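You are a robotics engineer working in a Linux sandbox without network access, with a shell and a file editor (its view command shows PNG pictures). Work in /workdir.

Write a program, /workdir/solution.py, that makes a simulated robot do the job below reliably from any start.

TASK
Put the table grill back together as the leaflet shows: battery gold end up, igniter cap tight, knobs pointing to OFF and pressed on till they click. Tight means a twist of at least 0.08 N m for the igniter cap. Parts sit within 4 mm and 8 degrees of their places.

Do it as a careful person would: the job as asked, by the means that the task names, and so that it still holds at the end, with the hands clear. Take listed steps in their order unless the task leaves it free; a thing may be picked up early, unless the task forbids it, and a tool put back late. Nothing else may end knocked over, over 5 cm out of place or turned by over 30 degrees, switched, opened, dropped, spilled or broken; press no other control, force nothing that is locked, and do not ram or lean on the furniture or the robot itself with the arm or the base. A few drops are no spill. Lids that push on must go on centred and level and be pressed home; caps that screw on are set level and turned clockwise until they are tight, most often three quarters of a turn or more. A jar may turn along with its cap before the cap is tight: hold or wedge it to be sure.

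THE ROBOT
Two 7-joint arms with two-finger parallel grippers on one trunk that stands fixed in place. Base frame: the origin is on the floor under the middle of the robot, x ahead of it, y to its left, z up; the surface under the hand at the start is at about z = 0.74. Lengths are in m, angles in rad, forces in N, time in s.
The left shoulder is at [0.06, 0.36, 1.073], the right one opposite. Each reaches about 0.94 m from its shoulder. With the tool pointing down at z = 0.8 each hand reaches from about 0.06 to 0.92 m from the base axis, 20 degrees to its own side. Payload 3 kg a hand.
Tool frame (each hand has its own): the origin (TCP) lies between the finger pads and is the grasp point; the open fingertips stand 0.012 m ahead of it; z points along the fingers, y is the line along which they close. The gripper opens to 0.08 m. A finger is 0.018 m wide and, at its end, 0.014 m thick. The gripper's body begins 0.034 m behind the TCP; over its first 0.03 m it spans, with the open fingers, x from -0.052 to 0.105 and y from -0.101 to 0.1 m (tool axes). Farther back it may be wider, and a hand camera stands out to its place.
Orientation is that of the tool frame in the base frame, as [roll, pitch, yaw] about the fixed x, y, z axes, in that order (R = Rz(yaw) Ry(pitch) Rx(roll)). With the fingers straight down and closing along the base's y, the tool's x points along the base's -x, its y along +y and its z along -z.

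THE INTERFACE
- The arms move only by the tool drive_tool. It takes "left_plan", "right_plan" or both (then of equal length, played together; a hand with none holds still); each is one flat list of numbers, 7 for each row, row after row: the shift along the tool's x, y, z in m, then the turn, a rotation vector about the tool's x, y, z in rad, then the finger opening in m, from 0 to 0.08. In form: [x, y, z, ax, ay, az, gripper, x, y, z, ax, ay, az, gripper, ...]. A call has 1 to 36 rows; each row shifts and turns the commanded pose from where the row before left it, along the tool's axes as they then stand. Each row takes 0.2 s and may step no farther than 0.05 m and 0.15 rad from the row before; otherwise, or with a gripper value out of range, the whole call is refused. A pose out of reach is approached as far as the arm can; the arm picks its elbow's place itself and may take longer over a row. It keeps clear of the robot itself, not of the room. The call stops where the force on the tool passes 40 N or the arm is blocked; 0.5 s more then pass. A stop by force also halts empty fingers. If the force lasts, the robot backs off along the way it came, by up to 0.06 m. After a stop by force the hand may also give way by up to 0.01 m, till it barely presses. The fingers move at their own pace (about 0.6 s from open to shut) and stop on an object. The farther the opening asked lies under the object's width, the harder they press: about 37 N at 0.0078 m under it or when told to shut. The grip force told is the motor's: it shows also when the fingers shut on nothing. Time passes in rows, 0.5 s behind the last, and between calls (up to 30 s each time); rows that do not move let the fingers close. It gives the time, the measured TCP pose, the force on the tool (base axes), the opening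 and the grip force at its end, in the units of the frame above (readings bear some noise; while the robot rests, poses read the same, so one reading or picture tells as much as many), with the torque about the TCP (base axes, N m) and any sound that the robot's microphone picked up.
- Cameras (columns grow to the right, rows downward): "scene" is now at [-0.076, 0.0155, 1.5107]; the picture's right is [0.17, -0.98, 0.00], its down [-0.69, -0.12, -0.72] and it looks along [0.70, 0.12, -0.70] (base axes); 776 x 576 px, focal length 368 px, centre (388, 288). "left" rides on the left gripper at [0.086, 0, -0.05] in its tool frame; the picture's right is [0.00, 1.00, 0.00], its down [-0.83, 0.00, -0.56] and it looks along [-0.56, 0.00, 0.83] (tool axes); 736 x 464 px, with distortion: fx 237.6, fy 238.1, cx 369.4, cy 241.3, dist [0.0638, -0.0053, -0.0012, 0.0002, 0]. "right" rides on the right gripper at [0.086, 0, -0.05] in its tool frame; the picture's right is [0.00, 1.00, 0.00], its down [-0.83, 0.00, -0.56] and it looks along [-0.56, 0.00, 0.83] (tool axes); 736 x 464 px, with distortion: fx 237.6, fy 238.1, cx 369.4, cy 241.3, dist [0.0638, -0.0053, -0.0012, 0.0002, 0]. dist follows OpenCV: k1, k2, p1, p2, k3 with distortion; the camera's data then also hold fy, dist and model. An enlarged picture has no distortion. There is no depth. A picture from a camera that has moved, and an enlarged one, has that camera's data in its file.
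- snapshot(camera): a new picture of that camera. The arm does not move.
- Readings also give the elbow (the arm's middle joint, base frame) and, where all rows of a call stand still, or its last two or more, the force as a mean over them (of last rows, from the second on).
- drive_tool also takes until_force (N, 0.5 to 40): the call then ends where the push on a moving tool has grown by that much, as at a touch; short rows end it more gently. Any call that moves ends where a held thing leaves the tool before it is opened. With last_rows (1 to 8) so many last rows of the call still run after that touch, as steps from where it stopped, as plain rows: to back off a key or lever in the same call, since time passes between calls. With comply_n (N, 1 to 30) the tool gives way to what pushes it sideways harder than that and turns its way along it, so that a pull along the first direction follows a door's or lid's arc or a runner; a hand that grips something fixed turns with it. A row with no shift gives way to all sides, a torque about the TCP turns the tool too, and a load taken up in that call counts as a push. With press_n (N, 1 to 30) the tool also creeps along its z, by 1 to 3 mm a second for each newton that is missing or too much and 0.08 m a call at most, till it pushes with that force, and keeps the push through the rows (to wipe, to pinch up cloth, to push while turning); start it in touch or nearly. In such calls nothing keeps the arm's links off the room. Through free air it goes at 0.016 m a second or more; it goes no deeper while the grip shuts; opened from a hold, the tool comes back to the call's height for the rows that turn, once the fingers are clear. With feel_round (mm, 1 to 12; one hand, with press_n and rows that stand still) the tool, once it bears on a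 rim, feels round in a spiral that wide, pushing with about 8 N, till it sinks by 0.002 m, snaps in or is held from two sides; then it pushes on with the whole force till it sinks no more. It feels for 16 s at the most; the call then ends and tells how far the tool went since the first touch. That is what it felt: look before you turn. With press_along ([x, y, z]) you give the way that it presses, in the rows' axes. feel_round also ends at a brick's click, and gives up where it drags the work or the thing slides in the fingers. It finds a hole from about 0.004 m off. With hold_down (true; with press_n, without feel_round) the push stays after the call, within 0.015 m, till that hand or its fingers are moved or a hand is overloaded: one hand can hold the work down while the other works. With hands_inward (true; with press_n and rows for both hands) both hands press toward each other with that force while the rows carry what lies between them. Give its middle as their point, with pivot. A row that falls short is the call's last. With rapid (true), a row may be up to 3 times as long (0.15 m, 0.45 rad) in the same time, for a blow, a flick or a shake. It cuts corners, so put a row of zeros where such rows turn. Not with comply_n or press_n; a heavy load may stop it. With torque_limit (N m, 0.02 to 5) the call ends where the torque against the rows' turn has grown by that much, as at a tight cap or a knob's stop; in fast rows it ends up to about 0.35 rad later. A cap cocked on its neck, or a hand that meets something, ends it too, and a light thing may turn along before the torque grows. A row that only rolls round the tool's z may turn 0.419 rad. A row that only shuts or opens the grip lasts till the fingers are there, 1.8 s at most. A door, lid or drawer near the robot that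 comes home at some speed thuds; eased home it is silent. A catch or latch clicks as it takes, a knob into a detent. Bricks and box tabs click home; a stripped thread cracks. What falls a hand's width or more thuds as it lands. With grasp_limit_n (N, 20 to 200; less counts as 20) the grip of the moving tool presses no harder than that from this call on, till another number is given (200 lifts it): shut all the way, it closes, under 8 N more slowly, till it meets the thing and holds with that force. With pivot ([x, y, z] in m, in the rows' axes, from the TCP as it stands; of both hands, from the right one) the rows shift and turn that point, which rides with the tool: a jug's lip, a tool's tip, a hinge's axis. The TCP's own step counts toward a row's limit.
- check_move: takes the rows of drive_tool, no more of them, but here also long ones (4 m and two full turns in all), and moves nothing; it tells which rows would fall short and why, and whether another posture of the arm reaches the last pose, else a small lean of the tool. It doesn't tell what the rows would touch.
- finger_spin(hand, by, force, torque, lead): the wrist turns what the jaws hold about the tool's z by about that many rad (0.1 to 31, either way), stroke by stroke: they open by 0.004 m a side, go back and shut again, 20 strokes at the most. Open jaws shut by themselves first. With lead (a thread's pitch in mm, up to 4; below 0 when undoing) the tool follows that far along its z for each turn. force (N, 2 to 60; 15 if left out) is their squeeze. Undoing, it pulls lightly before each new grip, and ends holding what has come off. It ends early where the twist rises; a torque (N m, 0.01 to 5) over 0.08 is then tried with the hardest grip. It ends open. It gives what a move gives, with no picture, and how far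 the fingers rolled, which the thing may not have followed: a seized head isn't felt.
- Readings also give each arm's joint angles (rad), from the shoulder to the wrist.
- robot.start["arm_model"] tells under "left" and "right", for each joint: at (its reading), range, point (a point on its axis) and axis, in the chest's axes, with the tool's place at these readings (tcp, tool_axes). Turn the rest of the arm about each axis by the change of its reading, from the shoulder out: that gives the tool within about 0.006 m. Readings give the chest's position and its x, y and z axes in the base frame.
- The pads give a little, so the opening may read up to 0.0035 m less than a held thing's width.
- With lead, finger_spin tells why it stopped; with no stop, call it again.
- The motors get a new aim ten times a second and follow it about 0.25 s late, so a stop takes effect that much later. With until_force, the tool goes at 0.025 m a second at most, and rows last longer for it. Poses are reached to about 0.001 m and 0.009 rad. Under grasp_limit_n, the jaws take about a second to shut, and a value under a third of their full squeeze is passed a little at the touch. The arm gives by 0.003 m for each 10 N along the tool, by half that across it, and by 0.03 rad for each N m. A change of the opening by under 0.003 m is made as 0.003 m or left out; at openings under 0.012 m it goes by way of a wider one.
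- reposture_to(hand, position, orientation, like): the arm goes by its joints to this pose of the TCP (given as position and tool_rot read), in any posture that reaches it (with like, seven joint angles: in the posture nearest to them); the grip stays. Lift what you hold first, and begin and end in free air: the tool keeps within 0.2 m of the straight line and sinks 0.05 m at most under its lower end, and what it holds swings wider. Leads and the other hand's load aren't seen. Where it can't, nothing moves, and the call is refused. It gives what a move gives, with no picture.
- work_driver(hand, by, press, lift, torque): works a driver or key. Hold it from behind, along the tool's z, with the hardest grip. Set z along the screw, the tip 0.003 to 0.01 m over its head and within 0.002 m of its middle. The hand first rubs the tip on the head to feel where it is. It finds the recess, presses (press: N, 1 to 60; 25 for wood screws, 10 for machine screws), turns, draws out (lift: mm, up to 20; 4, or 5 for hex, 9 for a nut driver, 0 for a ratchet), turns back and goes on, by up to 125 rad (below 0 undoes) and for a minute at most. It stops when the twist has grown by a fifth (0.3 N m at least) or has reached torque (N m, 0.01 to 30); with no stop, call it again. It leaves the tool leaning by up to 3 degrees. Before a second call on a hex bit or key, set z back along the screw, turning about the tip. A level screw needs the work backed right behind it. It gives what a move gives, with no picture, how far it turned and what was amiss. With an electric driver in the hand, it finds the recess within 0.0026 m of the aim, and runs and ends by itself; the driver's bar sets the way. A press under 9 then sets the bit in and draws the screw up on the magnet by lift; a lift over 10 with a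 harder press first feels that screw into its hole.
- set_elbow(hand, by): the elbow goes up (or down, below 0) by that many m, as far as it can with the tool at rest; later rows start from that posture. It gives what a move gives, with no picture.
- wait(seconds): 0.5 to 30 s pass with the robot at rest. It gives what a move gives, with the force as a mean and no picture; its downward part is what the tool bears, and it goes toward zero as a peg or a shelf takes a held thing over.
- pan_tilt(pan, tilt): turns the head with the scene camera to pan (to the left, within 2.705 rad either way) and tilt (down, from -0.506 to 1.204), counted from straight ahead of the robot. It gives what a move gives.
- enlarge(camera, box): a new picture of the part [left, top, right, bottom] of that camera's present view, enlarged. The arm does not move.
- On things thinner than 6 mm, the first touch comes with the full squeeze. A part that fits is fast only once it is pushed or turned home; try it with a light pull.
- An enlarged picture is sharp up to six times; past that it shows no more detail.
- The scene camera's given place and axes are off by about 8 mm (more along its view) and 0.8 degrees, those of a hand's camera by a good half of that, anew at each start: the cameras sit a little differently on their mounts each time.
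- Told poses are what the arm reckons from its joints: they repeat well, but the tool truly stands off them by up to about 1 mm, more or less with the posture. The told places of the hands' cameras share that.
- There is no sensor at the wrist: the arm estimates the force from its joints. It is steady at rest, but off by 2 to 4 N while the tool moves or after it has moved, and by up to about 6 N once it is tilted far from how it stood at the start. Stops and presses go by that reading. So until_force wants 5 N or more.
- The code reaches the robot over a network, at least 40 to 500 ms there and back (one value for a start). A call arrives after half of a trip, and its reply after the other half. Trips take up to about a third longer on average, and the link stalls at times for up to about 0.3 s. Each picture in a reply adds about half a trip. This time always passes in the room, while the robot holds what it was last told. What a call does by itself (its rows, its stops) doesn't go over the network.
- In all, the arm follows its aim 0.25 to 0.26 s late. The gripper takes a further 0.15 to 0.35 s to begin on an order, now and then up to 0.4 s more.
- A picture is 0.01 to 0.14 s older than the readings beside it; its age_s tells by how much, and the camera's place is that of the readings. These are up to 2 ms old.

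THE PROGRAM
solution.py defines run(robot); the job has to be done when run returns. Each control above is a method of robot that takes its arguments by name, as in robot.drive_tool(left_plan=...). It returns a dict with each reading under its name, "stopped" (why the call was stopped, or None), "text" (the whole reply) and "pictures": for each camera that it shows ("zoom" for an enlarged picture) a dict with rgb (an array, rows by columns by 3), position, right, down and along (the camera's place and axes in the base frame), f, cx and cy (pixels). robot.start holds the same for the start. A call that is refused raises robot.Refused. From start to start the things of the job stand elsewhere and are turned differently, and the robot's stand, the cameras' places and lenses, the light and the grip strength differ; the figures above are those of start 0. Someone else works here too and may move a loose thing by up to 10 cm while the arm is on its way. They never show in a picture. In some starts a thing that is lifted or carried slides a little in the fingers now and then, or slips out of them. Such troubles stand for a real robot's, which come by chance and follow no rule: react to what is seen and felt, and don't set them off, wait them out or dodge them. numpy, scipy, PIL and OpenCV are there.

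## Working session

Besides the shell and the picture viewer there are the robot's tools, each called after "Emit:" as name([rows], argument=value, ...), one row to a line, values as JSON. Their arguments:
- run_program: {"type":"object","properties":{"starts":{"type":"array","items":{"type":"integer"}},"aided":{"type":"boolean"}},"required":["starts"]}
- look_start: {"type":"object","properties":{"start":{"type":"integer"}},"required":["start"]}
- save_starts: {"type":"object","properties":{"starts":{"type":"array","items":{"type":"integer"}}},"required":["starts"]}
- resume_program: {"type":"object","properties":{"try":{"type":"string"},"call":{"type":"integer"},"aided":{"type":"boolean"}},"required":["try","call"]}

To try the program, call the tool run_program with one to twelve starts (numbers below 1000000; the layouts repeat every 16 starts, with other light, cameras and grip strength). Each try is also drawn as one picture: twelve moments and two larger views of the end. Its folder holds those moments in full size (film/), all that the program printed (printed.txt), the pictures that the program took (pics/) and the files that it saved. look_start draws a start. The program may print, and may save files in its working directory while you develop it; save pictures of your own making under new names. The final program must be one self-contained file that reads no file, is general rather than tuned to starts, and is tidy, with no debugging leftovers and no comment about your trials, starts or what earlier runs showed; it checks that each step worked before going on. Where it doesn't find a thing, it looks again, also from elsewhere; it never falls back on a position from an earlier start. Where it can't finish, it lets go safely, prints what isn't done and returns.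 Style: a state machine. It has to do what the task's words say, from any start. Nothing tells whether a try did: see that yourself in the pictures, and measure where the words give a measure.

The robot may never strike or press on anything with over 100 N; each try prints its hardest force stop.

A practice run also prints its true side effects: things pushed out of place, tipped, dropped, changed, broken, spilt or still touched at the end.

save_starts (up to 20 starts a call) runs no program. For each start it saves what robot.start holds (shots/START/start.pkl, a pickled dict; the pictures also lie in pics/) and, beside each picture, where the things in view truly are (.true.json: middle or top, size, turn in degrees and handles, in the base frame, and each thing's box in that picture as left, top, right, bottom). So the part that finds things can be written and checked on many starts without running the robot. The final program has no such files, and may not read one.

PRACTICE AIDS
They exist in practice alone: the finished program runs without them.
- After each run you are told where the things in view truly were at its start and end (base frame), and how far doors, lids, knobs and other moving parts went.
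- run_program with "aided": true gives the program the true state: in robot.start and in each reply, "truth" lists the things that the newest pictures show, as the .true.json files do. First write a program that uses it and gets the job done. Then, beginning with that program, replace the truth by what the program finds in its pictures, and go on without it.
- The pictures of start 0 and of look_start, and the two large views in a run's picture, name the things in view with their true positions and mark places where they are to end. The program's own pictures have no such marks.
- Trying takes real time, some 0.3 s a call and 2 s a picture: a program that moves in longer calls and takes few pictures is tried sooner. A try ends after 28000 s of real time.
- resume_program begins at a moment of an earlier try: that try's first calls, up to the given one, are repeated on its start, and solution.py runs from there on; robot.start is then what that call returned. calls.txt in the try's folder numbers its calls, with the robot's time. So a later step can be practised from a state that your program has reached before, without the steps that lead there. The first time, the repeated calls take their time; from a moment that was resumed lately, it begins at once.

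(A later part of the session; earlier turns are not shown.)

```bash
cd /workdir; cat src/50_robot.py src/20_shapes.py; cat dev/x_chaos.py dev/build.py dev/hooks.py dev/lg.py
```

```text
# ---------------------------------------------------------------- the robot

PLAIN_POSTURE = [-0.8, 0.2, 0.0, 1.7, 0.0, 1.25, -0.8]  # of a parked arm, elbow up


class Trouble(Exception):
    """A step has not gone as it should."""


class Link:
    """The robot's controls, and its newest readings."""

    def __init__(self, robot):
        self.robot, self.readings = robot, robot.start

    def call(self, control, **arguments):
        try:
            reply = getattr(self.robot, control)(**arguments)
        except self.robot.Refused as refusal:
            raise Trouble(f"{control} was refused: {refusal}") from None
        if "left_position" in reply:
            self.readings = reply
        return reply


class Camera:
    """mount is the step from where the robot says that the camera is to where it truly is."""

    def __init__(self, link, name, carrier=frame):
        self.link, self.name, self.carrier, self.mount = link, name, carrier, np.eye(4)
        self.lens = link.robot.start["pictures"][name]
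        self.bracket = inv(carrier()) @ camera_pose(self.lens)

    def look(self, points, margin=0.0):
        """An enlarged picture of some points, with a margin (m) round them."""
        size = np.array(np.shape(self.lens["rgb"])[1::-1])
        local = apply(inv(self.carrier() @ self.bracket @ self.mount), points)
        rays = np.vstack([(local[:, :2] + shift) / np.maximum(local[:, 2:], 0.02) for shift in (margin, -margin)])
        spread = 1 + self.lens.get("dist", [0])[0] * (rays ** 2).sum(1, keepdims=True)
        pixels = np.clip(self.lens["f"] * rays * spread + [self.lens["cx"], self.lens["cy"]], 0, size)
        half = size / 2 * max(*np.ptp(pixels, axis=0) / size, 0.2)
        middle = np.clip((pixels.min(0) + pixels.max(0)) / 2, half, size - half)
        reply = self.link.call("enlarge", camera=self.name, box=[round(v) for v in (*middle - half, *middle + half)])
        return View(reply["pictures"]["zoom"], self.mount)


class Hand:
    """drift is the step from where the robot says that the tool is to where its camera last showed it to be."""

    def __init__(self, link, name):
        self.link, self.name, self.opening, self.drift = link, name, 0.08, np.zeros(3)
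        self.camera = Camera(link, name, lambda: self.pose)
        self.home = tool_pose([0.5, 0.8 * SIDES[name], 1.12])

    def reading(self, what):
        return self.link.readings[f"{self.name}_{what}"]

    @property
    def pose(self):
        return frame(self.reading("position") + self.drift, *self.reading("tool_rot")[::-1])

    @property
    def width(self):
        return self.reading("gripper_width")

    @property
    def holds(self):
        return self.opening == 0 and self.width > 1.5 * MM

    @property
    def twisted(self):
        return abs(self.reading("joint angles")[2]) > 1.3

    @property
    def body(self):
        return hand_shape(round(self.width / MM)), self.pose

    def look(self, points, margin=0.0):
        self.link.call("wait", seconds=0.5)
        view = self.camera.look(points, margin)
        view.hand, view.pose, view.blockers = self, shifted(view.pose, *self.drift), [self.body]
        return view

    def correct(self, view, error):
        """Notes that the hand, and so its newest view, truly stand off by so much."""
        self.drift = self.drift + error
        view.pose, view.blockers = shifted(view.pose, *error), [self.body]

    def raise_elbow(self):
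        """Keeps the elbow from sagging sideways, off the table and where the arm knows its pose best."""
        axis = unit(wrist(self.name, self.pose[None])[0] - shoulder(self.name))
        swing = np.cross(axis, self.reading("elbow") - shoulder(self.name))
        sag = np.linalg.norm(swing) - swing @ unit(np.cross(axis, [0, 0, 1]))
        if sag > 0.3 * np.linalg.norm(swing):
            self.link.call("set_elbow", hand=self.name, by=float(sag))

    def drive(self, rows, **options):
        """Plays rows, in as many calls as they need. Returns whether they ran to their end."""
        for first in range(0, len(rows), 36):
            plan = {f"{self.name}_plan": [float(value) for row in rows[first:first + 36] for value in row]}
            if self.link.call("drive_tool", **plan, **options)["stopped"]:
                return False
        return True

    def move(self, *poses, step=0.04, turn=0.14, opening=None, **options):
        """Goes straight from pose to pose. A new opening holds from the first of them on."""
        here, rows = self.pose, []
        for pose in poses:
            twist = twist_of(inv(here) @ pose)
            count = max(1, math.ceil(max(np.divide(apart(here, pose), (step, turn)))))
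            rows += [[*twist_of(inv(nudge(twist * k / count)) @ nudge(twist * (k + 1) / count)), self.opening]
                     for k in range(count)]
            here, self.opening = pose, self.opening if opening is None else opening
        return self.drive(rows, **options)

    def stay(self, rows=1, **options):
        return self.drive([[0] * 6 + [self.opening]] * rows, **options)

    def set_jaws(self, opening, **options):
        self.opening = min(opening, 0.08)
        self.stay(**options)

    def pressing(self, force):
        return {"press_n": force, "press_along": [float(value) for value in -self.pose[2, :3]]}

    def press(self, force, **options):
        """Pushes straight down. Returns whether that made something click."""
        self.stay(10, **self.pressing(force), **options)
        return any(sound in self.link.readings["text"].partition("heard:")[2] for sound in ("snap", "click"))

    def lift(self, height, step=0.015):
        return self.move(shifted(self.pose, z=height), step=step)

    def sink(self, target, *stages):
        """Moves over a pose and comes down by way of some heights above it, but stops at a touch."""
        ahead = [shifted(target, z=max(self.pose[2, 3] - target[2, 3], stages[0]))]
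        for height in stages:
            if not self.move(*ahead, shifted(target, z=height), step=(5 if ahead else 2) * MM, until_force=8):
                return False
            ahead = []
        return True

    def park(self, relief):
        """Goes out of the scene camera's view, and back into the arm's plain posture."""
        if apart(self.pose, self.home)[0] > 0.03:
            self.travel(self.home, relief)
        self.drift = np.zeros(3)
        if abs(self.reading("joint angles")[2]) > 0.35 and apart(self.pose, self.home)[0] < 0.03:
            self.link.call("reposture_to", hand=self.name, position=self.home[:3, 3].tolist(),
                           orientation=[math.pi, 0.0, math.pi], like=PLAIN_POSTURE)

    def travel(self, target, relief, opening=None, load=None):
        """Goes to a pose through free air. Returns whether it got there."""
        if not load:
            self.raise_elbow()
        poses = route(self.name, self.pose, target, max(self.width, opening or 0), relief, load)
        self.move(*poses, opening=opening)
        distance, angle = apart(self.pose, target)
        return distance < 0.012 and angle < 0.05


# ---------------------------------------------------------------- the grill, its parts and the hand

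PANEL_X, STEM_Y, BAY_X, BAY_Y, POCKET = -85.8, 76.0, 38.0, 56.6, 38.47
HOLDER_FLOOR = 4 * MM
# Where holes are, and which way they face
BURNER_HOLES = [(x, 8.9 * y, 18.7, 0, y, 0.87) for x in np.linspace(-40.2, 55.2, 16) for y in (0.5, -0.5)]
BRIQUETTE_HOLES = [(x, y, 23.6, 0, 0, 1) for x in (4, -4) for y in (6, -6)]


def chamfered(x0, x1, y0, y1, z0, z1, dx=0.0, dy=0.0, traced="all"):
    """A wall whose top is cut back by dx at the side x1 and by dy at the side y1."""
    cut_x, cut_y = x1 - math.copysign(dx, x1 - x0), y1 - math.copysign(dy, y1 - y0)
    return Solid([oblong(abs(x - x0), abs(y - y0), z, (x0 + x) / 2, (y0 + y) / 2)
                  for x, y, z in ((x1, y1, z0), (x1, y1, z1 - 3), (cut_x, cut_y, z1))], STEEL, traced)


def grill_shape():
    """The origin lies on the table under the middle; x points to the back, where OFF is."""
    solids = [box(-121.5, -46, -115.2, 115.2, 10, 59.6, traced="top"),
              box(-46, 122, -115.9, 115.9, 10, 28, traced="none"),
              box(-11, 87, -21.3, 21.3, 28, 31.9, traced="top"),
              post([(11, 59.8), (11, 71.8)], BLACK, x=PANEL_X),
              post([(9.1, 71.8), (9.1, 72)], BLACK, "top", x=PANEL_X)]
    for side in (1, -1):
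        y = side * STEM_Y
        solids += [chamfered(-46, 122, side * 115.9, side * 111.9, 28, 97, dy=1.7, traced="top"),
                   post([(8, 59.6), (8, 61)], BLACK, "top", PANEL_X, y),
                   post([(3.1, 61), (3.1, 69.6), (2.05, 71.6)], GOLD, "outline", PANEL_X, y, 16),
                   Solid([[[-68.5, y, z], [-63, y - 2.6, z], [-63, y + 2.6, z]] for z in (59.6, 59.9)], RED, "top")]
    for outer, wall, edge, notch in ((-46, -42, -31.9, 10.75), (122, 118, 107.9, 5.85)):
        solids += [chamfered(outer, wall, -115.9, 115.9, 28, 97, dx=1.7, traced="top"),
                   box(wall, edge, -17.9, 17.9, 82.1, 87.5), box(wall, edge, -1.4, 1.4, 87.5, 96, traced="none")]
        for side in (1, -1):
            solids += [box(wall, edge, side * 93.9, side * 111.9, 82.1, 87.5)]
            solids += [chamfered(wall, edge, side * y0, side * y1, 28, top, dy=2) for y0, y1, top in (
                (26.7, 30.6, 62.5), (86.6, 82.6, 62.5), (30.6, BAY_Y - notch, 54.6), (82.6, BAY_Y + notch, 54.6))]
    return Shape(solids, 2.0)


def tray_shape():
    solids = [box(-78.5, 78.5, -25, 25, 0, 4, BLUE, "outline")]
    solids += [box(-78.5, 78.5, side * 21.7, side * 25, 4, 11.7, BLUE) for side in (1, -1)]
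    return Shape(solids + [box(k * POCKET - 1.55, k * POCKET + 1.55, -21.7, 21.7, 4, 11.7, BLUE) for k in range(-2, 3)])


def briquette_shape():
    body = Solid([oblong(30, 37.5, 0), oblong(33, 40.8, 3.3), oblong(33, 40.8, 17.2), oblong(18.3, 24.5, 23.5)], BEIGE)
    return Shape([body] + [post([(1.8, 23.5), (1.8, 23.7)], BLACK, "top", x, y, 12)
                           for x, y, *_ in BRIQUETTE_HOLES], 1.0)


def grate_shape():
    """The handle is on the side -y."""
    solids = [box(-35, 35, -51.2, -45.8, 19.4, 33.4)]
    for end in (1, -1):
        solids += [box(end * 71.6, end * 78.4, -53.8, 53.8, 0, 5.8),
                   box(end * 30, end * 35, -51.2, -45.8, 6, 19.4, traced="none")]
    return Shape(solids + [rod([(1.8, -72), (1.8, 72)], (k - 3.5) * 13.86, 5.1, 12, 0.3) for k in range(8)])


GRILL_SHAPE, TRAY_SHAPE, BRIQUETTE_SHAPE, GRATE_SHAPE = grill_shape(), tray_shape(), briquette_shape(), grate_shape()
LEAFLET_SHAPE = Shape([Solid([oblong(1, 420, 3), oblong(1, 420, 257, 159)], STEEL, "outline")], 4.0)
CUP_SHAPE = Shape([Solid([oblong(89.7, 35.8, z, corner=4.4) for z in (0, 21.6)], traced="top"),
                   Solid([oblong(86.8, 33.3, z, corner=3.1) for z in (21.6, 21.8)], traced="top")])
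BURNER_SHAPE = Shape([box(-78.3, -56.9, -9.6, 9.6, 0, 20.4, GOLD), box(64.2, 78.4, -4.7, 4.7, 0, 14.4),
                      rod([(8.9, -56.9), (8.9, 61.6), (7.8, 64.2)], 0, 11, 24, 0.6)])
BATTERY_SHAPE = Shape([post([(7, 0), (7, 34.2)], GREEN, "outline"), post([(7, 34.5), (7, 49.2)], GOLD),
                       post([(2.6, 49.2), (2.6, 50.7)], count=16)], 1.0)
HOLDER_SHAPE = Shape([box(-22.4, 22.4, -22.4, 22.4, 0, 19.7, WOOD)])
CAP_SHAPE = Shape([post([(15.45, 0), (15.45, 25.8), (14, 28.9)], BLACK), post([(9, 29.1), (8.55, 32)], RED)], 1.0)
KNOB_SHAPE = Shape([post([(17, 0), (17, 11.6)], BLACK), box(1.9, 15.3, -2.15, 2.15, 27.2, 27.4, traced="top"),
                    Solid([oblong(31.4, 11, 11.6, corner=1), oblong(31.4, 11, 26.2, corner=1),
                           oblong(29.4, 9, 27.2, corner=0.3)], BLACK, "outline")], 1.0)


@functools.cache
def hand_shape(opening):
    """The palm and the fingers at an opening (mm), in the tool's axes. Only the black pads are traced."""
    solids = [Solid([oblong(37, 200, -34), oblong(43, 203, -40), oblong(64, 204, -100)], traced="none")]
    for side in (1, -1):
        for colour, rings in ((BLACK, [(17.4, 0, 9.4, 9.9), (17.4, 0, 9.4, -5.3)]),
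                              (STEEL, [(16.4, 9.9, 14, 9.9), (16.4, 9.9, 15.5, -5)]),
                              (STEEL, [(17.4, 8.2, 15.5, -5), (21, 17, 26, -23)]),
                              (STEEL, [(21, 17, 26, -23), (21, 17, 26, -34)])):
            solids.append(Solid([oblong(width, outer - inner, z, 0, side * (opening + inner + outer) / 2)
                                 for width, inner, outer, z in rings], colour, "all" if colour == BLACK else "none"))
    return Shape(solids, 1.0)


@functools.cache
def hand_hull(opening):
    """Points, with normals, on the room that the hand needs at an opening (mm)."""
    camera = [(95, -43), (113, -69), (87, -88), (68, -60)]
    finger = [(17.6, 0, 14.2, 13.4), (21, 4, 25.4, -23), (21, 4, 26, -34)]
    parts = [Solid([oblong(width, outer - inner, z, 0, side * (opening + inner + outer) / 2)
                    for width, inner, outer, z in finger]).surface(3 * MM) for side in (1, -1)]
    parts += [solid.surface(6 * MM) for solid in (
        Solid([oblong(38, 203, -32.3), oblong(46, 206, -40), oblong(68, 208, -100)]), box(-55, -26, -21, 21, -82, -43),
        box(25, 80, -12, 12, -90, -64), Solid([[[x, y, z] for x, z in camera] for y in (-16, 16)]))]
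    parts.append(post([(50, -100), (95, -118), (95, -165)], count=16).surface(15 * MM))
    return tuple(map(np.vstack, zip(*parts)))

import random
_choose = Assembly.choose
def _chaos(self):
    if getattr(self, "tumbled", False): return None if STOP and not self.bench.candidates(None) else _choose(self)
    self.tumbled = True; b = self.bench; rnd = random.Random(int(b.grill.pose[0, 3] * 1e6)); left = dict(WHAT)
    for thing in sorted(b.loose(), key=lambda t: t.pose[0, 3]):
        if left.get(thing.kind.name, 0) <= 0: continue
        picks = stands(Relief(without(b.things, thing)), thing.kind, thing.pose, thing.kind.grips)
        if cheapest(picks) > 2.5 or thing.pose[0, 3] < 0.63: continue
        key = min(picks, key=lambda k: picks[k].cost + k[1].cost); self.move = Move(thing, *key, picks[key], picks[key]); self.hand, self.thing = self.hands[key[0]], thing; thing.pose = picks[key].pose
        try:
            if self.approach() != self.grasp: continue
            self.grasp(); h = self.hand; p = shifted(h.pose, z=0.03); a = rnd.uniform(0.6, 1.0)
            sg = 1 if p[0, 0] < 0 else -1
            q = p @ (frame(roll=rnd.choice([-1, 1]) * 0.85) if thing.kind in (BURNER, KNOB) else frame(pitch=-a * sg))
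            h.move(p, q); h.set_jaws(key[1].width + 0.03); h.lift(0.03); h.move(shifted(p, z=0.02)); h.look([thing.pose[:3, 3]], 0.09); note("DROPPED", thing.kind.name, "pic", _N["pic"])
            self.held = None; b.lost.insert(0, thing); left[thing.kind.name] -= 1
        except Trouble as t: note("skip", t); self.held = None
    return self.survey
_chaos.__name__ = "choose"; Assembly.choose = _chaos
WHAT = {"briquette": 2, "igniter cap": 1, "knob": 1, "battery": 1, "burner": 1}
STOP = True
if STOP: Bench.candidates = lambda self, kind: [[t] for k in TUMBLED for t in self.loose() if t.kind is k]
"""build.py [final] | [resume RUN CALL] [-p N] [-x extra.py]"""
import sys,glob,pickle,re
a=sys.argv[1:]
s=''.join(open(f).read() for f in sorted(glob.glob('/workdir/src/*.py')))
if 'final' in a:
    s=''.join(l for l in s.splitlines(True) if not l.rstrip().endswith('#DEV'))
    s=re.sub(r'\n{4,}','\n\n\n',s); s=re.sub(r'\n+(# -{20})',r'\n\n\n\1',s).rstrip()+'\n'
else:
    s+=open('/workdir/dev/hooks.py').read()
    if 'resume' in a:
        i=a.index('resume'); st=[x for x in pickle.load(open(glob.glob(f'/workdir/runs/{a[i+1]}*/dev.pkl')[0],'rb'))['states'] if x['call']==int(a[i+2])][0]
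        s+=f'RESUME = {pickle.dumps(st)!r}\n'
    if '-p' in a: s+=f'PATIENCE = {a[a.index("-p")+1]}\n'
    if '-x' in a: s+=open(a[a.index('-x')+1]).read()
compile(s,'solution.py','exec'); open('/workdir/solution.py','w').write(s); print(len(s.splitlines()),'lines')


# ---- DEV hooks
import pickle, time, os, traceback, copy
np.set_printoptions(precision=1, suppress=True, linewidth=220)
_L = open("log.txt", "w"); _FITS = []; _CALLS = []; _TRUTH = {}; _STATES = []; _N = dict(pic=0, call=0)
def note(*a): print(*a, file=_L, flush=True)
_SH = {id(k.shape): NAME(k) for k in ALL}
_K = {NAME(k): k for k in ALL}
def _sn(shape): return _SH.get(id(shape)) or round(2e3 * abs(shape.solids[1].corners[:, 1]).min())
_fit = fit
def fit(views, shape, pose, spans, slack=np.zeros(6), blockers=(), pivot=None):
    p, s = _fit(views, shape, pose, spans, slack, blockers, pivot)
    if traceback.extract_stack(limit=2)[0].name != "refined":
        pv = frame(apply(pose, shape.middle)) if pivot is None else pivot
        t = twist_of(inv(pv) @ p @ inv(pose) @ pv)
        note(f"   fit{len(_FITS)} pic{'+'.join(str(v.number) for v in views)} {_sn(shape)} s={s:.2f} mm", t[:3] * 1e3, "deg", t[3:] / DEG)
        _FITS.append(dict(pic=views[-1].number, views=[(v.number, inv(v.told) @ v.pose, [(_sn(a), b) for a, b in v.blockers]) for v in views], shape=_sn(shape), guess=pose, spans=spans, slack=slack, pivot=pivot, blockers=[(_sn(a), b) for a, b in blockers], pose=p, support=s))
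    return p, s
_look = Camera.look
def _look2(self, *a, **k):
    v = _look(self, *a, **k); _N["pic"] += 1; v.number = _N["pic"]; return v
Camera.look = _look2
_call = Link.call
def _call2(self, control, **k):
    r = _call(self, control, **k); _N["call"] += 1
    if "left_position" in r: _CALLS.append((_N["call"], control, {a: b for a, b in r.items() if a not in ("pictures", "truth", "text")}))
    if control == "enlarge" and "truth" in r: _TRUTH[_N["pic"] + 1] = r["truth"]
    if control not in ("enlarge",):
        h = k.get("hand") or ("left" if "left_plan" in k else "right")
        extra = [l for l in r["text"].split("\n") if not l.startswith(("left_", "right_", "time", "chest", "head", "truth"))]
        extra = [l for l in extra if l.strip()]
        opts = {a: b for a, b in k.items() if not a.endswith("plan") and a not in ("press_along", "position", "orientation", "like")}
        if control != "wait": note(f"  c{_N['call']} t{r['time']:.0f} {h[0]} {len(k.get(h + '_plan', [])) // 7 or control} {opts or ''} z={(r[h + '_position'][2] - .74) * 1e3:.1f} w={r[h + '_gripper_width'] * 1e3:.1f} F", np.array(r[h + "_force"]), f"e{r[h + '_elbow'][2]:.2f} j3={r[h + '_joint angles'][2]:.1f}", r["stopped"] or "", " | ".join(extra)[:400])
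        elif "heard" in r["text"]: note("  wait", extra)
    return r
Link.call = _call2
_move = Hand.move
def _move2(self, *poses, **k):
    ok = _move(self, *poses, **k); e = (self.pose - poses[-1])[:3, 3] * 1e3; a = Rotation.from_matrix(self.pose[:3, :3] @ poses[-1][:3, :3].T).as_rotvec() * 1e3
    note("     err", e, a.round()); return ok
Hand.move = _move2
def _show(m):
    def d(st):
        T = st.pose @ m.grip.pose; h, r, l = Rotation.from_matrix(T[:3, :3] @ FINGERS_DOWN).as_euler("ZXY", degrees=True); return f"({T[0,3]:.3f},{T[1,3]:.3f} h{h:.0f} c{st.cost:.1f})"
    h, r, l = Rotation.from_matrix(m.grip.pose[:3, :3] @ FINGERS_DOWN).as_euler("ZXY", degrees=True)
    return f"{NAME(m.thing.kind)} {m.hand[0]} w{m.grip.width*1e3:.0f} l{-l:.0f} r{r:.0f} x{m.grip.pose[0,3]*1e3:.0f} {d(m.pick)}->{d(m.place)} up{m.place.rise*1e3:.0f} {'' if m.place.seat else 'RAKE' if m.place.raked else 'TURN' if m.place.turned else 'RELAY'}"
def _snap(job):
    b = job.bench
    return dict(call=_N["call"], pic=_N["pic"], things=[(NAME(t.kind), t.pose) for t in b.things], seats=[b.things.index(s.thing) if s.thing else None for s in b.seats], outline=b.outline,
                mounts={c.name: c.mount for c in [job.scene] + [h.camera for h in job.hands.values()]}, openings={n: h.opening for n, h in job.hands.items()})
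def _wrap(name):
    f = getattr(Assembly, name)
    @functools.wraps(f)
    def g(self):
        t0 = time.process_time(); m0 = self.move; note(f"{name.upper()} after call {_N['call']}")
        if name == "choose": _STATES.append(_snap(self))
        try: return f(self)
        except Trouble as t: note("  TROUBLE", t); raise
        finally:
            if name == "choose" and self.move is not m0: note("  MOVE", _show(self.move), f"cpu {time.process_time() - t0:.0f}")
            if name in ("check_seat", "review"): note("  HOME", LOG, "drift", self.hand.drift * 1e3); LOG.clear()
            if name in ("survey", "search"): note("  missing", [k.name for k in self.bench.missing()], [l for l in LOG if not isinstance(l, str) and l[2] > 0.8], f"cpu {time.process_time() - t0:.0f}"); LOG.clear()
    setattr(Assembly, name, g)
for _n, _f in list(vars(Assembly).items()):
    if callable(_f) and _f.__code__.co_argcount == 1 and _n not in ("run", "bumped", "park") and not _n.startswith("_"): _wrap(_n)
RESUME = None
PATIENCE = AFTER = None
def run(robot):
    if RESUME:
        st = dict(robot.wait(seconds=0.5)); st["pictures"] = {c: robot.snapshot(camera=c)["pictures"][c] for c in ("scene", "left", "right")}; robot.start = st
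    job = Assembly(robot)
    job.scene_log = LOG
    if PATIENCE: job.patience = PATIENCE
    if RESUME:
        s = pickle.loads(RESUME); b = job.bench; b.things = [Thing(_K[n], p) for n, p in s["things"]]; b.grill = b.things[0]; b.outline = s["outline"]; job.uncalibrated = []; _N["call"] = s["call"]
        for seat, i in zip(b.seats, s["seats"]): seat.thing = None if i is None else b.things[i]
        job.scene.mount = s["mounts"]["scene"]
        for n, h in job.hands.items(): h.camera.mount, h.opening = s["mounts"][n], s["openings"][n]
        job.find_grill = job.choose
    try:
        job.run()
        g = job.bench.grill.pose
        job.scene.look(corners_of(job.bench.grill), 0.02); job.scene.look(apply(g, [[-0.086, 0.09, 0.07], [-0.086, -0.09, 0.07], [-0.2, 0, 0]]), 0.01)
        if AFTER: AFTER(job)
    except Exception: traceback.print_exc(file=_L); _L.flush(); raise
    finally:
        _STATES.append(_snap(job)); pickle.dump(dict(truth=_TRUTH, fits=_FITS, calls=_CALLS, states=_STATES), open("dev.pkl", "wb"))
"""lg.py RUN [from_call to_call]: short digest, or the full log between two calls"""
import sys,re,glob
for d in sorted(glob.glob(f'/workdir/runs/{sys.argv[1]}')):
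    L=[re.sub(r' *(\| )?\w+ joints allow a turn about the tool.s z of: \[.*?\]','',l.rstrip()).replace("{'until_force': 8}",'uf').replace('. ','.0 ') for l in open(d+'/log.txt')]
    L=[re.sub(r' +',' ',l).replace('[ ','[').replace('-0.0','0').replace('0.0','0') for l in L]
    if len(sys.argv)>2:
        a,b=map(int,sys.argv[2:4]); c=0; o=''
        for l in L:
            m=re.match(r' c(\d+) ',l) or re.search(r'after call (\d+)',l)
            if m: c=int(m[1])
            if a<=c<=b: o+=(l if l.startswith(' err') else '\n'+l[:330])
        print(o)
    else:
        print('==',d); o=''; st=''; n=0
        for l in L:
            m=re.match(r'([A-Z_]+) after call (\d+)',l)
            if m: st=m[1]; c=m[2]; n=0
            elif l.startswith(' MOVE'): o+=f'\n{c} '+re.sub(r'\(.*\)','',l[6:]).replace('briquette','briq')
            elif l.startswith(' fit') and not st.startswith('CALIB'):
                n+=1; m=re.search(r's=(\S+) mm \[(.*?)\] deg \[(.*?)\]',l); v=[float(x) for x in (m[2]+' '+m[3]).split()]
                if st=='APPROACH' and n>1: continue
                o+=f' |{st[:2]} {m[1][1:] if m[1][0]=="0" else m[1]}'+''.join(f' {k}{x:g}' for k,x in zip('xyzRPY',v) if abs(x)>=(3 if st=='APPROACH' else 1))
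            elif l.startswith(' TROUBLE') or ('heard' in l and 'snap' not in l) or ('stopped' in l and 'twist' not in l) or 'Error' in l: o+='\n   !'+l[:200]
        print(o)
```

```bash
cd /workdir; cat src/10_geometry.py src/30_vision.py; cat dev/rl.py dev/sf.py dev/ed.py
```

```text
import functools
import itertools
import math
from dataclasses import dataclass, field, replace

import cv2
import numpy as np
from scipy import ndimage
from scipy.optimize import least_squares
from scipy.spatial.transform import Rotation

MM = 0.001
DEG = math.pi / 180
TABLE_Z = 0.74
TABLE, STEEL, BEIGE, BLUE, BLACK, GOLD, RED, GREEN, WOOD = range(9)


# ---------------------------------------------------------------- frames

def frame(place=(0, 0, 0), yaw=0.0, pitch=0.0, roll=0.0):
    """A 4 x 4 pose."""
    pose = np.eye(4)
    pose[:3, :3] = Rotation.from_euler("xyz", [roll, pitch, yaw]).as_matrix()
    pose[:3, 3] = place
    return pose


def nudge(twist):
    """The pose of a shift (three numbers) and a rotation vector (three more)."""
    pose = np.eye(4)
    pose[:3, :3] = Rotation.from_rotvec(twist[3:]).as_matrix()
    pose[:3, 3] = twist[:3]
    return pose


def twist_of(pose):
    return np.r_[pose[:3, 3], Rotation.from_matrix(pose[:3, :3]).as_rotvec()]


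def inv(pose):
    return np.linalg.inv(pose)


def apply(pose, points):
    return np.asarray(points) @ pose[:3, :3].T + pose[:3, 3]


def shifted(pose, x=0.0, y=0.0, z=0.0):
    """The pose moved along the axes of the frame that it is given in."""
    moved = pose.copy()
    moved[:3, 3] += (x, y, z)
    return moved


def yaw_of(pose):
    return math.atan2(pose[1, 0], pose[0, 0])


def tilt_of(pose):
    return math.acos(np.clip(pose[2, 2], -1, 1))


def wrap(angle):
    return (angle + math.pi) % (2 * math.pi) - math.pi


def unit(vectors):
    return vectors / (np.linalg.norm(vectors, axis=-1, keepdims=True) + 1e-12)


def apart(a, b):
    """Distance and angle between two poses."""
    twist = twist_of(inv(a) @ b)
    return np.linalg.norm(twist[:3]), np.linalg.norm(twist[3:])


# ---------------------------------------------------------------- shapes (written in mm)

class Solid:
    """A convex body through a stack of outlines with equally many corners.

    traced says which edges pictures are matched with ("all", "top", "outline" or "none"), weight how much they count.
    """

    def __init__(self, rings, colour=STEEL, traced="all", weight=1.0):
        rings = np.array(rings, float) * MM
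        self.colour, self.traced, self.weight, (self.levels, self.count) = colour, traced, weight, rings.shape[:2]
        self.corners = rings.reshape(-1, 3)
        self.middle = self.corners.mean(0)
        self.radius = np.linalg.norm(self.corners - self.middle, axis=1).max()
        low, high = rings[:-1], rings[1:]
        sides = np.cross(np.roll(low, -1, 1) - high, np.roll(high, -1, 1) - low).reshape(-1, 3)
        ends = [np.cross(ring, np.roll(ring, -1, 0)).sum(0) for ring in rings[[0, -1]]]
        normals, anchors = unit(np.vstack([sides, ends])), np.vstack([*low, rings[0, 0], rings[-1, 0]])
        self.normals = normals * np.sign(((anchors - self.middle) * normals).sum(1))[:, None]
        self.offsets = (self.normals * anchors).sum(1)

    def edges(self):
        """Each traced edge as its two corners and its two faces."""
        n, top = self.count, self.levels - 1
        levels = {"none": [], "top": [top]}.get(self.traced, range(self.levels))
        for level, i in itertools.product(levels, range(n)):
            here = level * n + i
            yield here, level * n + (i + 1) % n, here - n if level else -2, here if level < top else -1
            if level < top:
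                yield here, here + n, here, level * n + (i - 1) % n

    def surface(self, spacing):
        """Points all over the body, and the normals there."""
        rings, n = self.corners.reshape(self.levels, self.count, 3), self.count
        patches = [(rings[level, [i, (i + 1) % n]], rings[level + 1, [i, (i + 1) % n]], level * n + i)
                   for level in range(self.levels - 1) for i in range(n)]
        patches += [(rings[level, [i, i + 1]], rings[level, [n - 1 - i, n - 2 - i]], face)
                    for level, face in ((0, -2), (-1, -1)) for i in range((n - 1) // 2)]
        points, normals = [], []
        for near, far, face in patches:
            rails = np.linspace(near, far, 1 + math.ceil(np.linalg.norm(far - near, axis=1).max() / spacing))
            width = np.linalg.norm(rails[:, 1] - rails[:, 0], axis=1).max()
            points.append(np.linspace(rails[:, 0], rails[:, 1], 1 + math.ceil(width / spacing)).reshape(-1, 3))
            normals.append(np.tile(self.normals[face], (len(points[-1]), 1)))
        points, normals = np.vstack(points), np.vstack(normals)
        kept = np.unique(np.rint(np.c_[points / (0.6 * spacing), normals]), axis=0, return_index=True)[1]
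        return points[kept], normals[kept]

    def contains(self, points):
        return (points @ self.normals.T < self.offsets).all(1)

    def hides(self, points, eye):
        """Which of the points lie behind this body, seen from the eye."""
        rays, hidden = eye - points, np.zeros(len(points), bool)
        near = np.linalg.norm(np.cross(unit(rays), self.middle - points), axis=1) < self.radius
        rate = rays[near] @ self.normals.T + 1e-15
        cross = (self.offsets - 0.08 * MM - points[near] @ self.normals.T) / rate
        enter = np.where(rate < 0, cross, 0).max(1, initial=0)
        hidden[near] = enter < np.where(rate > 0, cross, 1).min(1, initial=1)
        return hidden


def oblong(length, width, z, x=0.0, y=0.0, corner=0.0):
    """A level outline, with round corners if a radius is given."""
    points = []
    for quarter, (sx, sy) in enumerate([(1, 1), (-1, 1), (-1, -1), (1, -1)]):
        for angle in np.linspace(quarter, quarter + 1, 6 if corner else 1) * math.pi / 2:
            points.append([x + sx * (length / 2 - corner) + corner * math.cos(angle),
                           y + sy * (width / 2 - corner) + corner * math.sin(angle), z])
    return np.array(points)


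def circle(radius, z, x=0.0, y=0.0, count=32):
    angles = np.arange(count) * 2 * math.pi / count
    return np.c_[x + radius * np.cos(angles), y + radius * np.sin(angles), np.full(count, z)]


def box(x0, x1, y0, y1, z0, z1, colour=STEEL, traced="all"):
    return Solid([oblong(abs(x1 - x0), abs(y1 - y0), z, (x0 + x1) / 2, (y0 + y1) / 2) for z in (z0, z1)],
                 colour, traced)


def post(profile, colour=STEEL, traced="all", x=0.0, y=0.0, count=32):
    """An upright round body from pairs of radius and height."""
    return Solid([circle(radius, z, x, y, count) for radius, z in profile], colour, traced)


def rod(profile, y, z, count, weight):
    """A round body along x from pairs of radius and x."""
    return Solid([circle(radius, x, y, z, count)[:, [2, 0, 1]] for radius, x in profile], STEEL, "outline", weight)


class Shape:
    """A thing made of solids, with sample points along its edges."""

    def __init__(self, solids, spacing=1.5):
        self.solids, self.spacing = solids, spacing
        self.corners = np.vstack([solid.corners for solid in solids])
        rows, first = [], 0
        for number, solid in enumerate(solids):
            for a, b, face, other in solid.edges():
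                n, m = solid.normals[face], solid.normals[other]
                sharp = n @ m < 0.9 and solid.traced != "outline"
                count = max(1, round(np.linalg.norm(solid.corners[a] - solid.corners[b]) / MM / spacing * solid.weight))
                rows += [[first + a, first + b, (k + 0.5) / count, sharp, number, *n, *m] for k in range(count)]
            first += len(solid.corners)
        self.rows = np.array(rows).reshape(-1, 11)
        points, n, m = self.samples()[0], self.rows[:, 5:8], self.rows[:, 8:]
        free = np.ones(len(points), bool)
        for number, solid in enumerate(solids):
            for side in (n + m, n - m, m - n):
                free &= ~solid.contains(points + 0.15 * MM * unit(side)) | (self.rows[:, 4] == number)
        self.rows = self.rows[free]
        self.points, self.along = self.samples()
        self.low, self.high = self.corners.min(0), self.corners.max(0)
        self.middle = (self.low + self.high) / 2

    def moved(self, pose):
        return Shape([Solid(apply(pose, solid.corners).reshape(solid.levels, -1, 3) / MM,
                            solid.colour, solid.traced, solid.weight) for solid in self.solids], self.spacing)

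    def samples(self):
        a, b = (self.corners[self.rows[:, k].astype(int)] for k in (0, 1))
        return a + (b - a) * self.rows[:, 2:3], unit(b - a)

    @functools.cache
    def surface(self, spacing):
        """Points all over the thing, with their normals and colours."""
        parts = [solid.surface(spacing) for solid in self.solids]
        colours = [np.full(len(points), solid.colour) for solid, (points, _) in zip(self.solids, parts)]
        return *map(np.vstack, zip(*parts)), np.concatenate(colours)

    def hides(self, points, eye):
        hidden = np.zeros(len(points), bool)
        for solid in self.solids:
            hidden[~hidden] = solid.hides(points[~hidden], eye)
        return hidden

    def seen_from(self, eye):
        """The numbers of the samples that show as edges from there."""
        rays = unit(eye - self.points)
        a, b = (rays * self.rows[:, 5:8]).sum(1), (rays * self.rows[:, 8:]).sum(1)
        shown = (a * b < 0) | ((self.rows[:, 3] > 0) & (np.minimum(a, b) > 0.12))
        index = np.flatnonzero(shown & (np.abs((rays * self.along).sum(1)) < 0.96))
        return index[~self.hides(self.points[index], eye)]


# ---------------------------------------------------------------- pictures

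class View:
    """An enlarged picture (they have no distortion), the pose of its camera, and the hand that blocks part of it."""

    def __init__(self, picture, mount=np.eye(4)):
        self.rgb, self.hand, self.blockers = np.asarray(picture["rgb"]), None, []
        self.f, self.centre = picture["f"], np.array([picture["cx"], picture["cy"]]) - 0.5
        self.size = np.array(self.rgb.shape[1::-1])
        self.told = camera_pose(picture)
        self.pose = self.told @ mount
        self.tone = cv2.GaussianBlur(np.log(self.rgb.astype(np.float32) + 25), (0, 0), 1.0)

    def edge_gaps(self):
        """For each of eight directions, how far each pixel lies from an edge that faces that way."""
        dx, dy = (cv2.Sobel(self.tone, cv2.CV_32F, *order, scale=500) for order in ((1, 0), (0, 1)))
        strongest = (dx ** 2 + dy ** 2).argmax(2)[..., None]
        dx, dy = (np.take_along_axis(slope, strongest, 2)[..., 0] for slope in (dx, dy))
        edges = cv2.Canny(dx.astype(np.int16), dy.astype(np.int16), 50, 90, L2gradient=True) > 0
        sector = np.arctan2(dy, dx) * 8 / math.pi
        return np.array([cv2.distanceTransform(np.uint8(~edges | (np.abs((sector - k + 4) % 8 - 4) > 1.1)),
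                                               cv2.DIST_L2, 3) for k in range(8)])

    def project(self, points):
        local = apply(inv(self.pose), points)
        return self.centre + self.f * local[..., :2] / np.maximum(local[..., 2:], 1e-3)

    def inside(self, pixels, border=0):
        return ((pixels > border) & (pixels < self.size - 1 - border)).all(-1)

    def shows(self, points, blockers):
        """Which of the points are in the picture, and not behind the hand or other bodies."""
        shown = self.inside(self.project(points), 4)
        for shape, pose in [*blockers, *self.blockers]:
            shown[shown] = ~shape.hides(apply(inv(pose), points[shown]), apply(inv(pose), self.pose[:3, 3]))
        return shown

    def ground(self, pixels, z):
        """Where the rays through these pixels meet the height z."""
        pixels = np.atleast_2d(pixels)
        rays = np.c_[(pixels - self.centre) / self.f, np.ones(len(pixels))] @ self.pose[:3, :3].T
        return self.pose[:3, 3] + rays * ((z - self.pose[2, 3]) / np.minimum(rays[:, 2:], -1e-3))

    def scale(self, points):
        """Pixels per metre at a point, or at each of several."""
        return self.f / np.maximum(apply(inv(self.pose), points)[..., 2], 0.02)


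def camera_pose(picture):
    pose = np.eye(4)
    pose[:3, :3] = Rotation.from_matrix(np.array([picture[k] for k in ("right", "down", "along")]).T).as_matrix()
    pose[:3, 3] = picture["position"]
    return pose


class Trace:
    """The visible edge samples of a shape in a view, to be matched with the picture's edges."""

    def __init__(self, view, shape, pose, blockers=(), most=900):
        self.view, index = view, shape.seen_from(apply(inv(pose), view.pose[:3, 3]))
        index = index[view.shows(apply(pose, shape.points[index]), blockers)]
        self.index = index[np.linspace(0, len(index) - 1, min(most, len(index))).astype(int)]
        self.points, self.along = shape.points[self.index], shape.along[self.index]
        self.scale = view.scale(apply(pose, self.points))

    def scan(self, pose, reach):
        """Contrast peaks across each edge, up to reach pixels to both sides."""
        self.pixels = self.view.project(apply(pose, self.points))
        tangent = unit(self.view.project(apply(pose, self.points + MM * self.along)) - self.pixels)
        self.normal = tangent[:, ::-1] * [1, -1]
        steps, profile = np.arange(-math.ceil(reach) - 2, math.ceil(reach) + 3), 0
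        for slide in (-3, -1, 1, 3):
            spots = (self.pixels + slide * tangent)[:, None] + steps[:, None] * self.normal[:, None]
            profile = profile + cv2.remap(self.view.tone, spots.astype(np.float32), None, cv2.INTER_LINEAR,
                                          borderMode=cv2.BORDER_REPLICATE) / 4
        slope = np.linalg.norm(np.gradient(profile, axis=1), axis=2)
        before, after = np.roll(slope, 1, 1), np.roll(slope, -1, 1)
        peak = (slope > before) & (slope >= after)
        peak[:, [0, -1]] = False
        self.fine = steps + np.where(peak, 0.5 * (after - before) / (2 * slope - before - after + 1e-9), 0)
        self.peaks = np.where(peak, slope ** 2 / (slope ** 2 + 0.035 ** 2), 0)

    def match(self, pose, reach):
        """Ties each sample to the likeliest edge of the picture within reach (m)."""
        reach = np.maximum(reach * self.scale, 2.0)[:, None]
        self.scan(pose, reach.max())
        best = (self.peaks * np.exp(-2 * (self.fine / reach) ** 2)).argmax(1)
        rows = np.arange(len(best))
        self.weight = self.peaks[rows, best]
        self.found = self.pixels + self.fine[rows, best][:, None] * self.normal

    def misses(self, pose):
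        """How far (m) each sample lies from the edge that it is tied to."""
        return ((self.view.project(apply(pose, self.points)) - self.found) * self.normal).sum(1) / self.scale

    def hits(self, pose):
        """Which of the samples lie on a clear edge."""
        limit = np.maximum(0.4 * MM, 1.2 / self.scale)
        self.match(pose, 2 * limit)
        return (np.abs(self.misses(pose)) < limit) & (self.weight > 0.2)

    def linearise(self, pose, nudged, size):
        """Notes how the samples move toward each of some poses, a small share (size) of the way out."""
        self.scan(pose, 0)
        self.rates = np.array([self.view.project(apply(other, self.points)) - self.pixels for other in nudged]) / size
        return (self.rates * self.normal).sum(2)

    def scores(self, grid, blur):
        """How near to edges the samples lie, for each mix (a row of the grid) of those moves."""
        sector = np.rint(np.arctan2(*self.normal.T[::-1]) * 8 / math.pi).astype(int) % 8
        u, v = (np.clip(self.pixels[:, k] + grid @ self.rates[..., k] + 0.5, 0, self.view.size[k] - 1).astype(int)
                for k in (0, 1))
        return np.exp(-0.5 * (self.view.edge_gaps[sector, v, u] / blur) ** 2).sum(1)


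def traces_of(views, shape, pose, blockers, most):
    traces = [Trace(view, shape, pose, blockers, most // len(views)) for view in views]
    return [trace for trace in traces if len(trace.index) >= 25]


def search(traces, pose, pivot, spans):
    """The best pose within some shifts and turns (spans, along the axes of the pivot frame), coarse to fine."""
    def moved(twist):
        return pivot @ nudge(twist) @ inv(pivot) @ pose

    axes = np.diag(spans)[spans > 0]
    across = np.hstack([trace.linearise(pose, [moved(1e-3 * axis) for axis in axes], 1e-3) for trace in traces])
    sweeps = np.sqrt(np.mean(across ** 2, axis=1)) + 1e-6
    step = finest = max(0.3 * MM * max(trace.scale.mean() for trace in traces), 0.8)
    while np.prod(2 * np.ceil(sweeps / step) + 1) > 16000:
        step *= 1.15
    counts = np.ceil(sweeps / step).astype(int)
    grid, cell = np.array(list(itertools.product(*[np.linspace(-1, 1, 2 * n + 1) for n in counts]))), 1 / counts
    while True:
        scores = sum(trace.scores(grid, 0.6 * (step + finest)) for trace in traces) / across.shape[1]
        grid = grid[np.argsort(0.01 * (grid ** 2).sum(1) - scores)[:40]]
        if step <= finest:
            return moved(grid[0] @ axes)
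        step, cell = step / 2, cell / 2
        around = np.array(list(itertools.product((-1, 0, 1), repeat=len(axes)))) * cell
        grid = np.unique((grid[:, None] + around).reshape(-1, len(axes)).round(6), axis=0)


def settle(views, shape, pose, guess, play, blockers, pivot):
    """Draws a pose onto the nearest edges, held to the guess by springs as soft as the play."""
    def moved(values):
        return pivot @ nudge(values @ np.diag(play)[play > 0]) @ inv(pivot) @ guess

    def misses(pose):
        return np.concatenate([trace.misses(pose) for trace in traces])

    values = twist_of(inv(pivot) @ pose @ inv(guess) @ pivot)[play > 0] / play[play > 0]
    traces, springs = traces_of(views, shape, pose, blockers, 900), np.eye(len(values))
    if not traces:
        return pose, 0.0
    for reach in (1.4 * MM, 0.9 * MM, 0.6 * MM):
        for trace in traces:
            trace.match(pose, reach)
        weight, scale = np.hstack([(trace.weight, trace.scale) for trace in traces])
        blur = np.maximum(reach / 4, 0.6 / scale)
        for _ in range(4):
            now = misses(pose)
            rates = np.array([misses(moved(values + 0.01 * axis)) - now for axis in springs]) / 0.01
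            pulls = rates * weight / (1 + (now / blur) ** 2) / (4 * blur) ** 2
            values = values - np.linalg.solve(pulls @ rates.T + springs, pulls @ now + values)
            pose = moved(values)
    return pose, float(np.concatenate([trace.hits(pose) for trace in traces]).mean())


def likeliest(fits):
    """Of fits in the order of how likely they were beforehand, a later one wins only if it is clearly better."""
    return functools.reduce(lambda best, other: other if other[1] > best[1] + 0.05 else best, fits)


def fit(views, shape, guess, spans, slack=np.zeros(6), blockers=(), pivot=None):
    """Fits a shape to some pictures. Returns the pose and the share of its edges that were found.

    spans are the shifts and turns that are searched; slack is the play left in the other directions.
    """
    spans, pose = np.array(spans, float), guess
    pivot = frame(apply(guess, shape.middle)) if pivot is None else pivot
    for part in (1, 0.2) if spans[3:].max() > 0.1 else (1,):
        traces = traces_of(views, shape, pose, blockers, 300)
        if not traces:
            return guess, 0.0
        pose = search(traces, pose, pose @ inv(guess) @ pivot, part * spans)
    play = np.maximum(spans, slack)
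    return likeliest([settle(views, shape, guess, guess, np.minimum(play, [MM] * 3 + [0.02] * 3), blockers, pivot),
                      settle(views, shape, pose, guess, play, blockers, pivot)])


def hole_vote(view, kind, pose, blockers):
    """Outlines hardly tell which way up a part lies. From -1 to 1: does a close view show holes where they belong?"""
    holes = np.array({BURNER: BURNER_HOLES, BRIQUETTE: BRIQUETTE_HOLES}.get(kind.part, [])).reshape(-1, 6)
    pose = pose @ kind.rest
    points, normals = apply(pose, holes[:, :3] * MM), holes[:, 3:] @ pose[:3, :3].T
    points = points[((unit(view.pose[:3, 3] - points) * normals).sum(1) > 0.4) & view.shows(points, blockers)]
    if not len(points) or not view.hand:
        return 0.0
    spots = points[:, None] + np.array([-3.2, 3.2, -1, 0, 1])[:, None] * MM * pose[:3, 0]
    tones = cv2.remap(view.tone[..., 1], np.float32(view.project(spots)), None, cv2.INTER_LINEAR)
    return np.sign(tones[:, :2].min(1) - tones[:, 2:].min(1) - 0.05).sum() / (len(points) + len(holes) / 4)
exec(open('/workdir/dev/lib.py').read())
KINDS={NAME(k):k for k in ALL}
def SH(n): return KINDS[n].shape if n in KINDS else hand_shape(n)
class Run:
    def __init__(s,name):
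        s.d=glob.glob(f'/workdir/runs/{name}')[0]; s.name=s.d.split('/')[-1]; x=pickle.load(open(s.d+'/dev.pkl','rb')); s.fits=x['fits']; s.states=x['states']; s.pics=sorted(glob.glob(s.d+'/pics/*zoom.png'),key=lambda f:int(f.split('/')[-1].split('_')[0]))
    def view(s,n,mount=np.eye(4)): return load(s.pics[n-1],mount)
    def case(s,i):
        f=s.fits[i]; vs=[]
        for n,m,bl in f.get('views') or [(f['pic'],f['mount'],[])]:
            vs.append(s.view(n,m)); vs[-1].blockers=[(SH(a),b) for a,b in bl]
        return vs,SH(f['shape']),f,[(SH(a),b) for a,b in f['blockers']]
    def refit(s,i,**k):
        v,sh,f,bl=s.case(i); f={**f,**k}; return fit(v,sh,f['guess'],f['spans'],f['slack'],bl,f['pivot'])
    def draw(s,i,pose=None,crop=True):
        v,sh,f,bl=s.case(i); return overlay(v[-1],sh,f['pose'] if pose is None else pose,bl,crop=crop,gain=1.2)
"""sf.py RUN:fit,fit,pPIC ... : draws fits (p = plain picture)"""
exec(open('/workdir/dev/rl.py').read())
ims=[];names=[]
for a in sys.argv[1:]:
    r,l=a.split(':'); R=Run(r)
    for i in l.split(','):
        im=R.view(int(i[1:])).rgb[...,::-1] if i[0]=='p' else R.draw(int(i),crop=False)
        ims.append(im[::-1,::-1] if im.shape[1]==736 else im); names.append(r+':'+i)
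sheet(ims,'/workdir/pics/t.png',3 if len(ims)>4 else 2,*((520,330) if len(ims)>4 else (736,464)),rot=False,names=names)
def sub(f,a,b,n=1):
    s=open(f).read(); assert a in s,(f,a); open(f,'w').write(s.replace(a,b,n))
def cut(f,a,b,new):
    """replace from the start of a up to (not including) b"""
    s=open(f).read(); i=s.index(a); j=s.index(b,i+1) if b else len(s); open(f,'w').write(s[:i]+new+s[j:])
```

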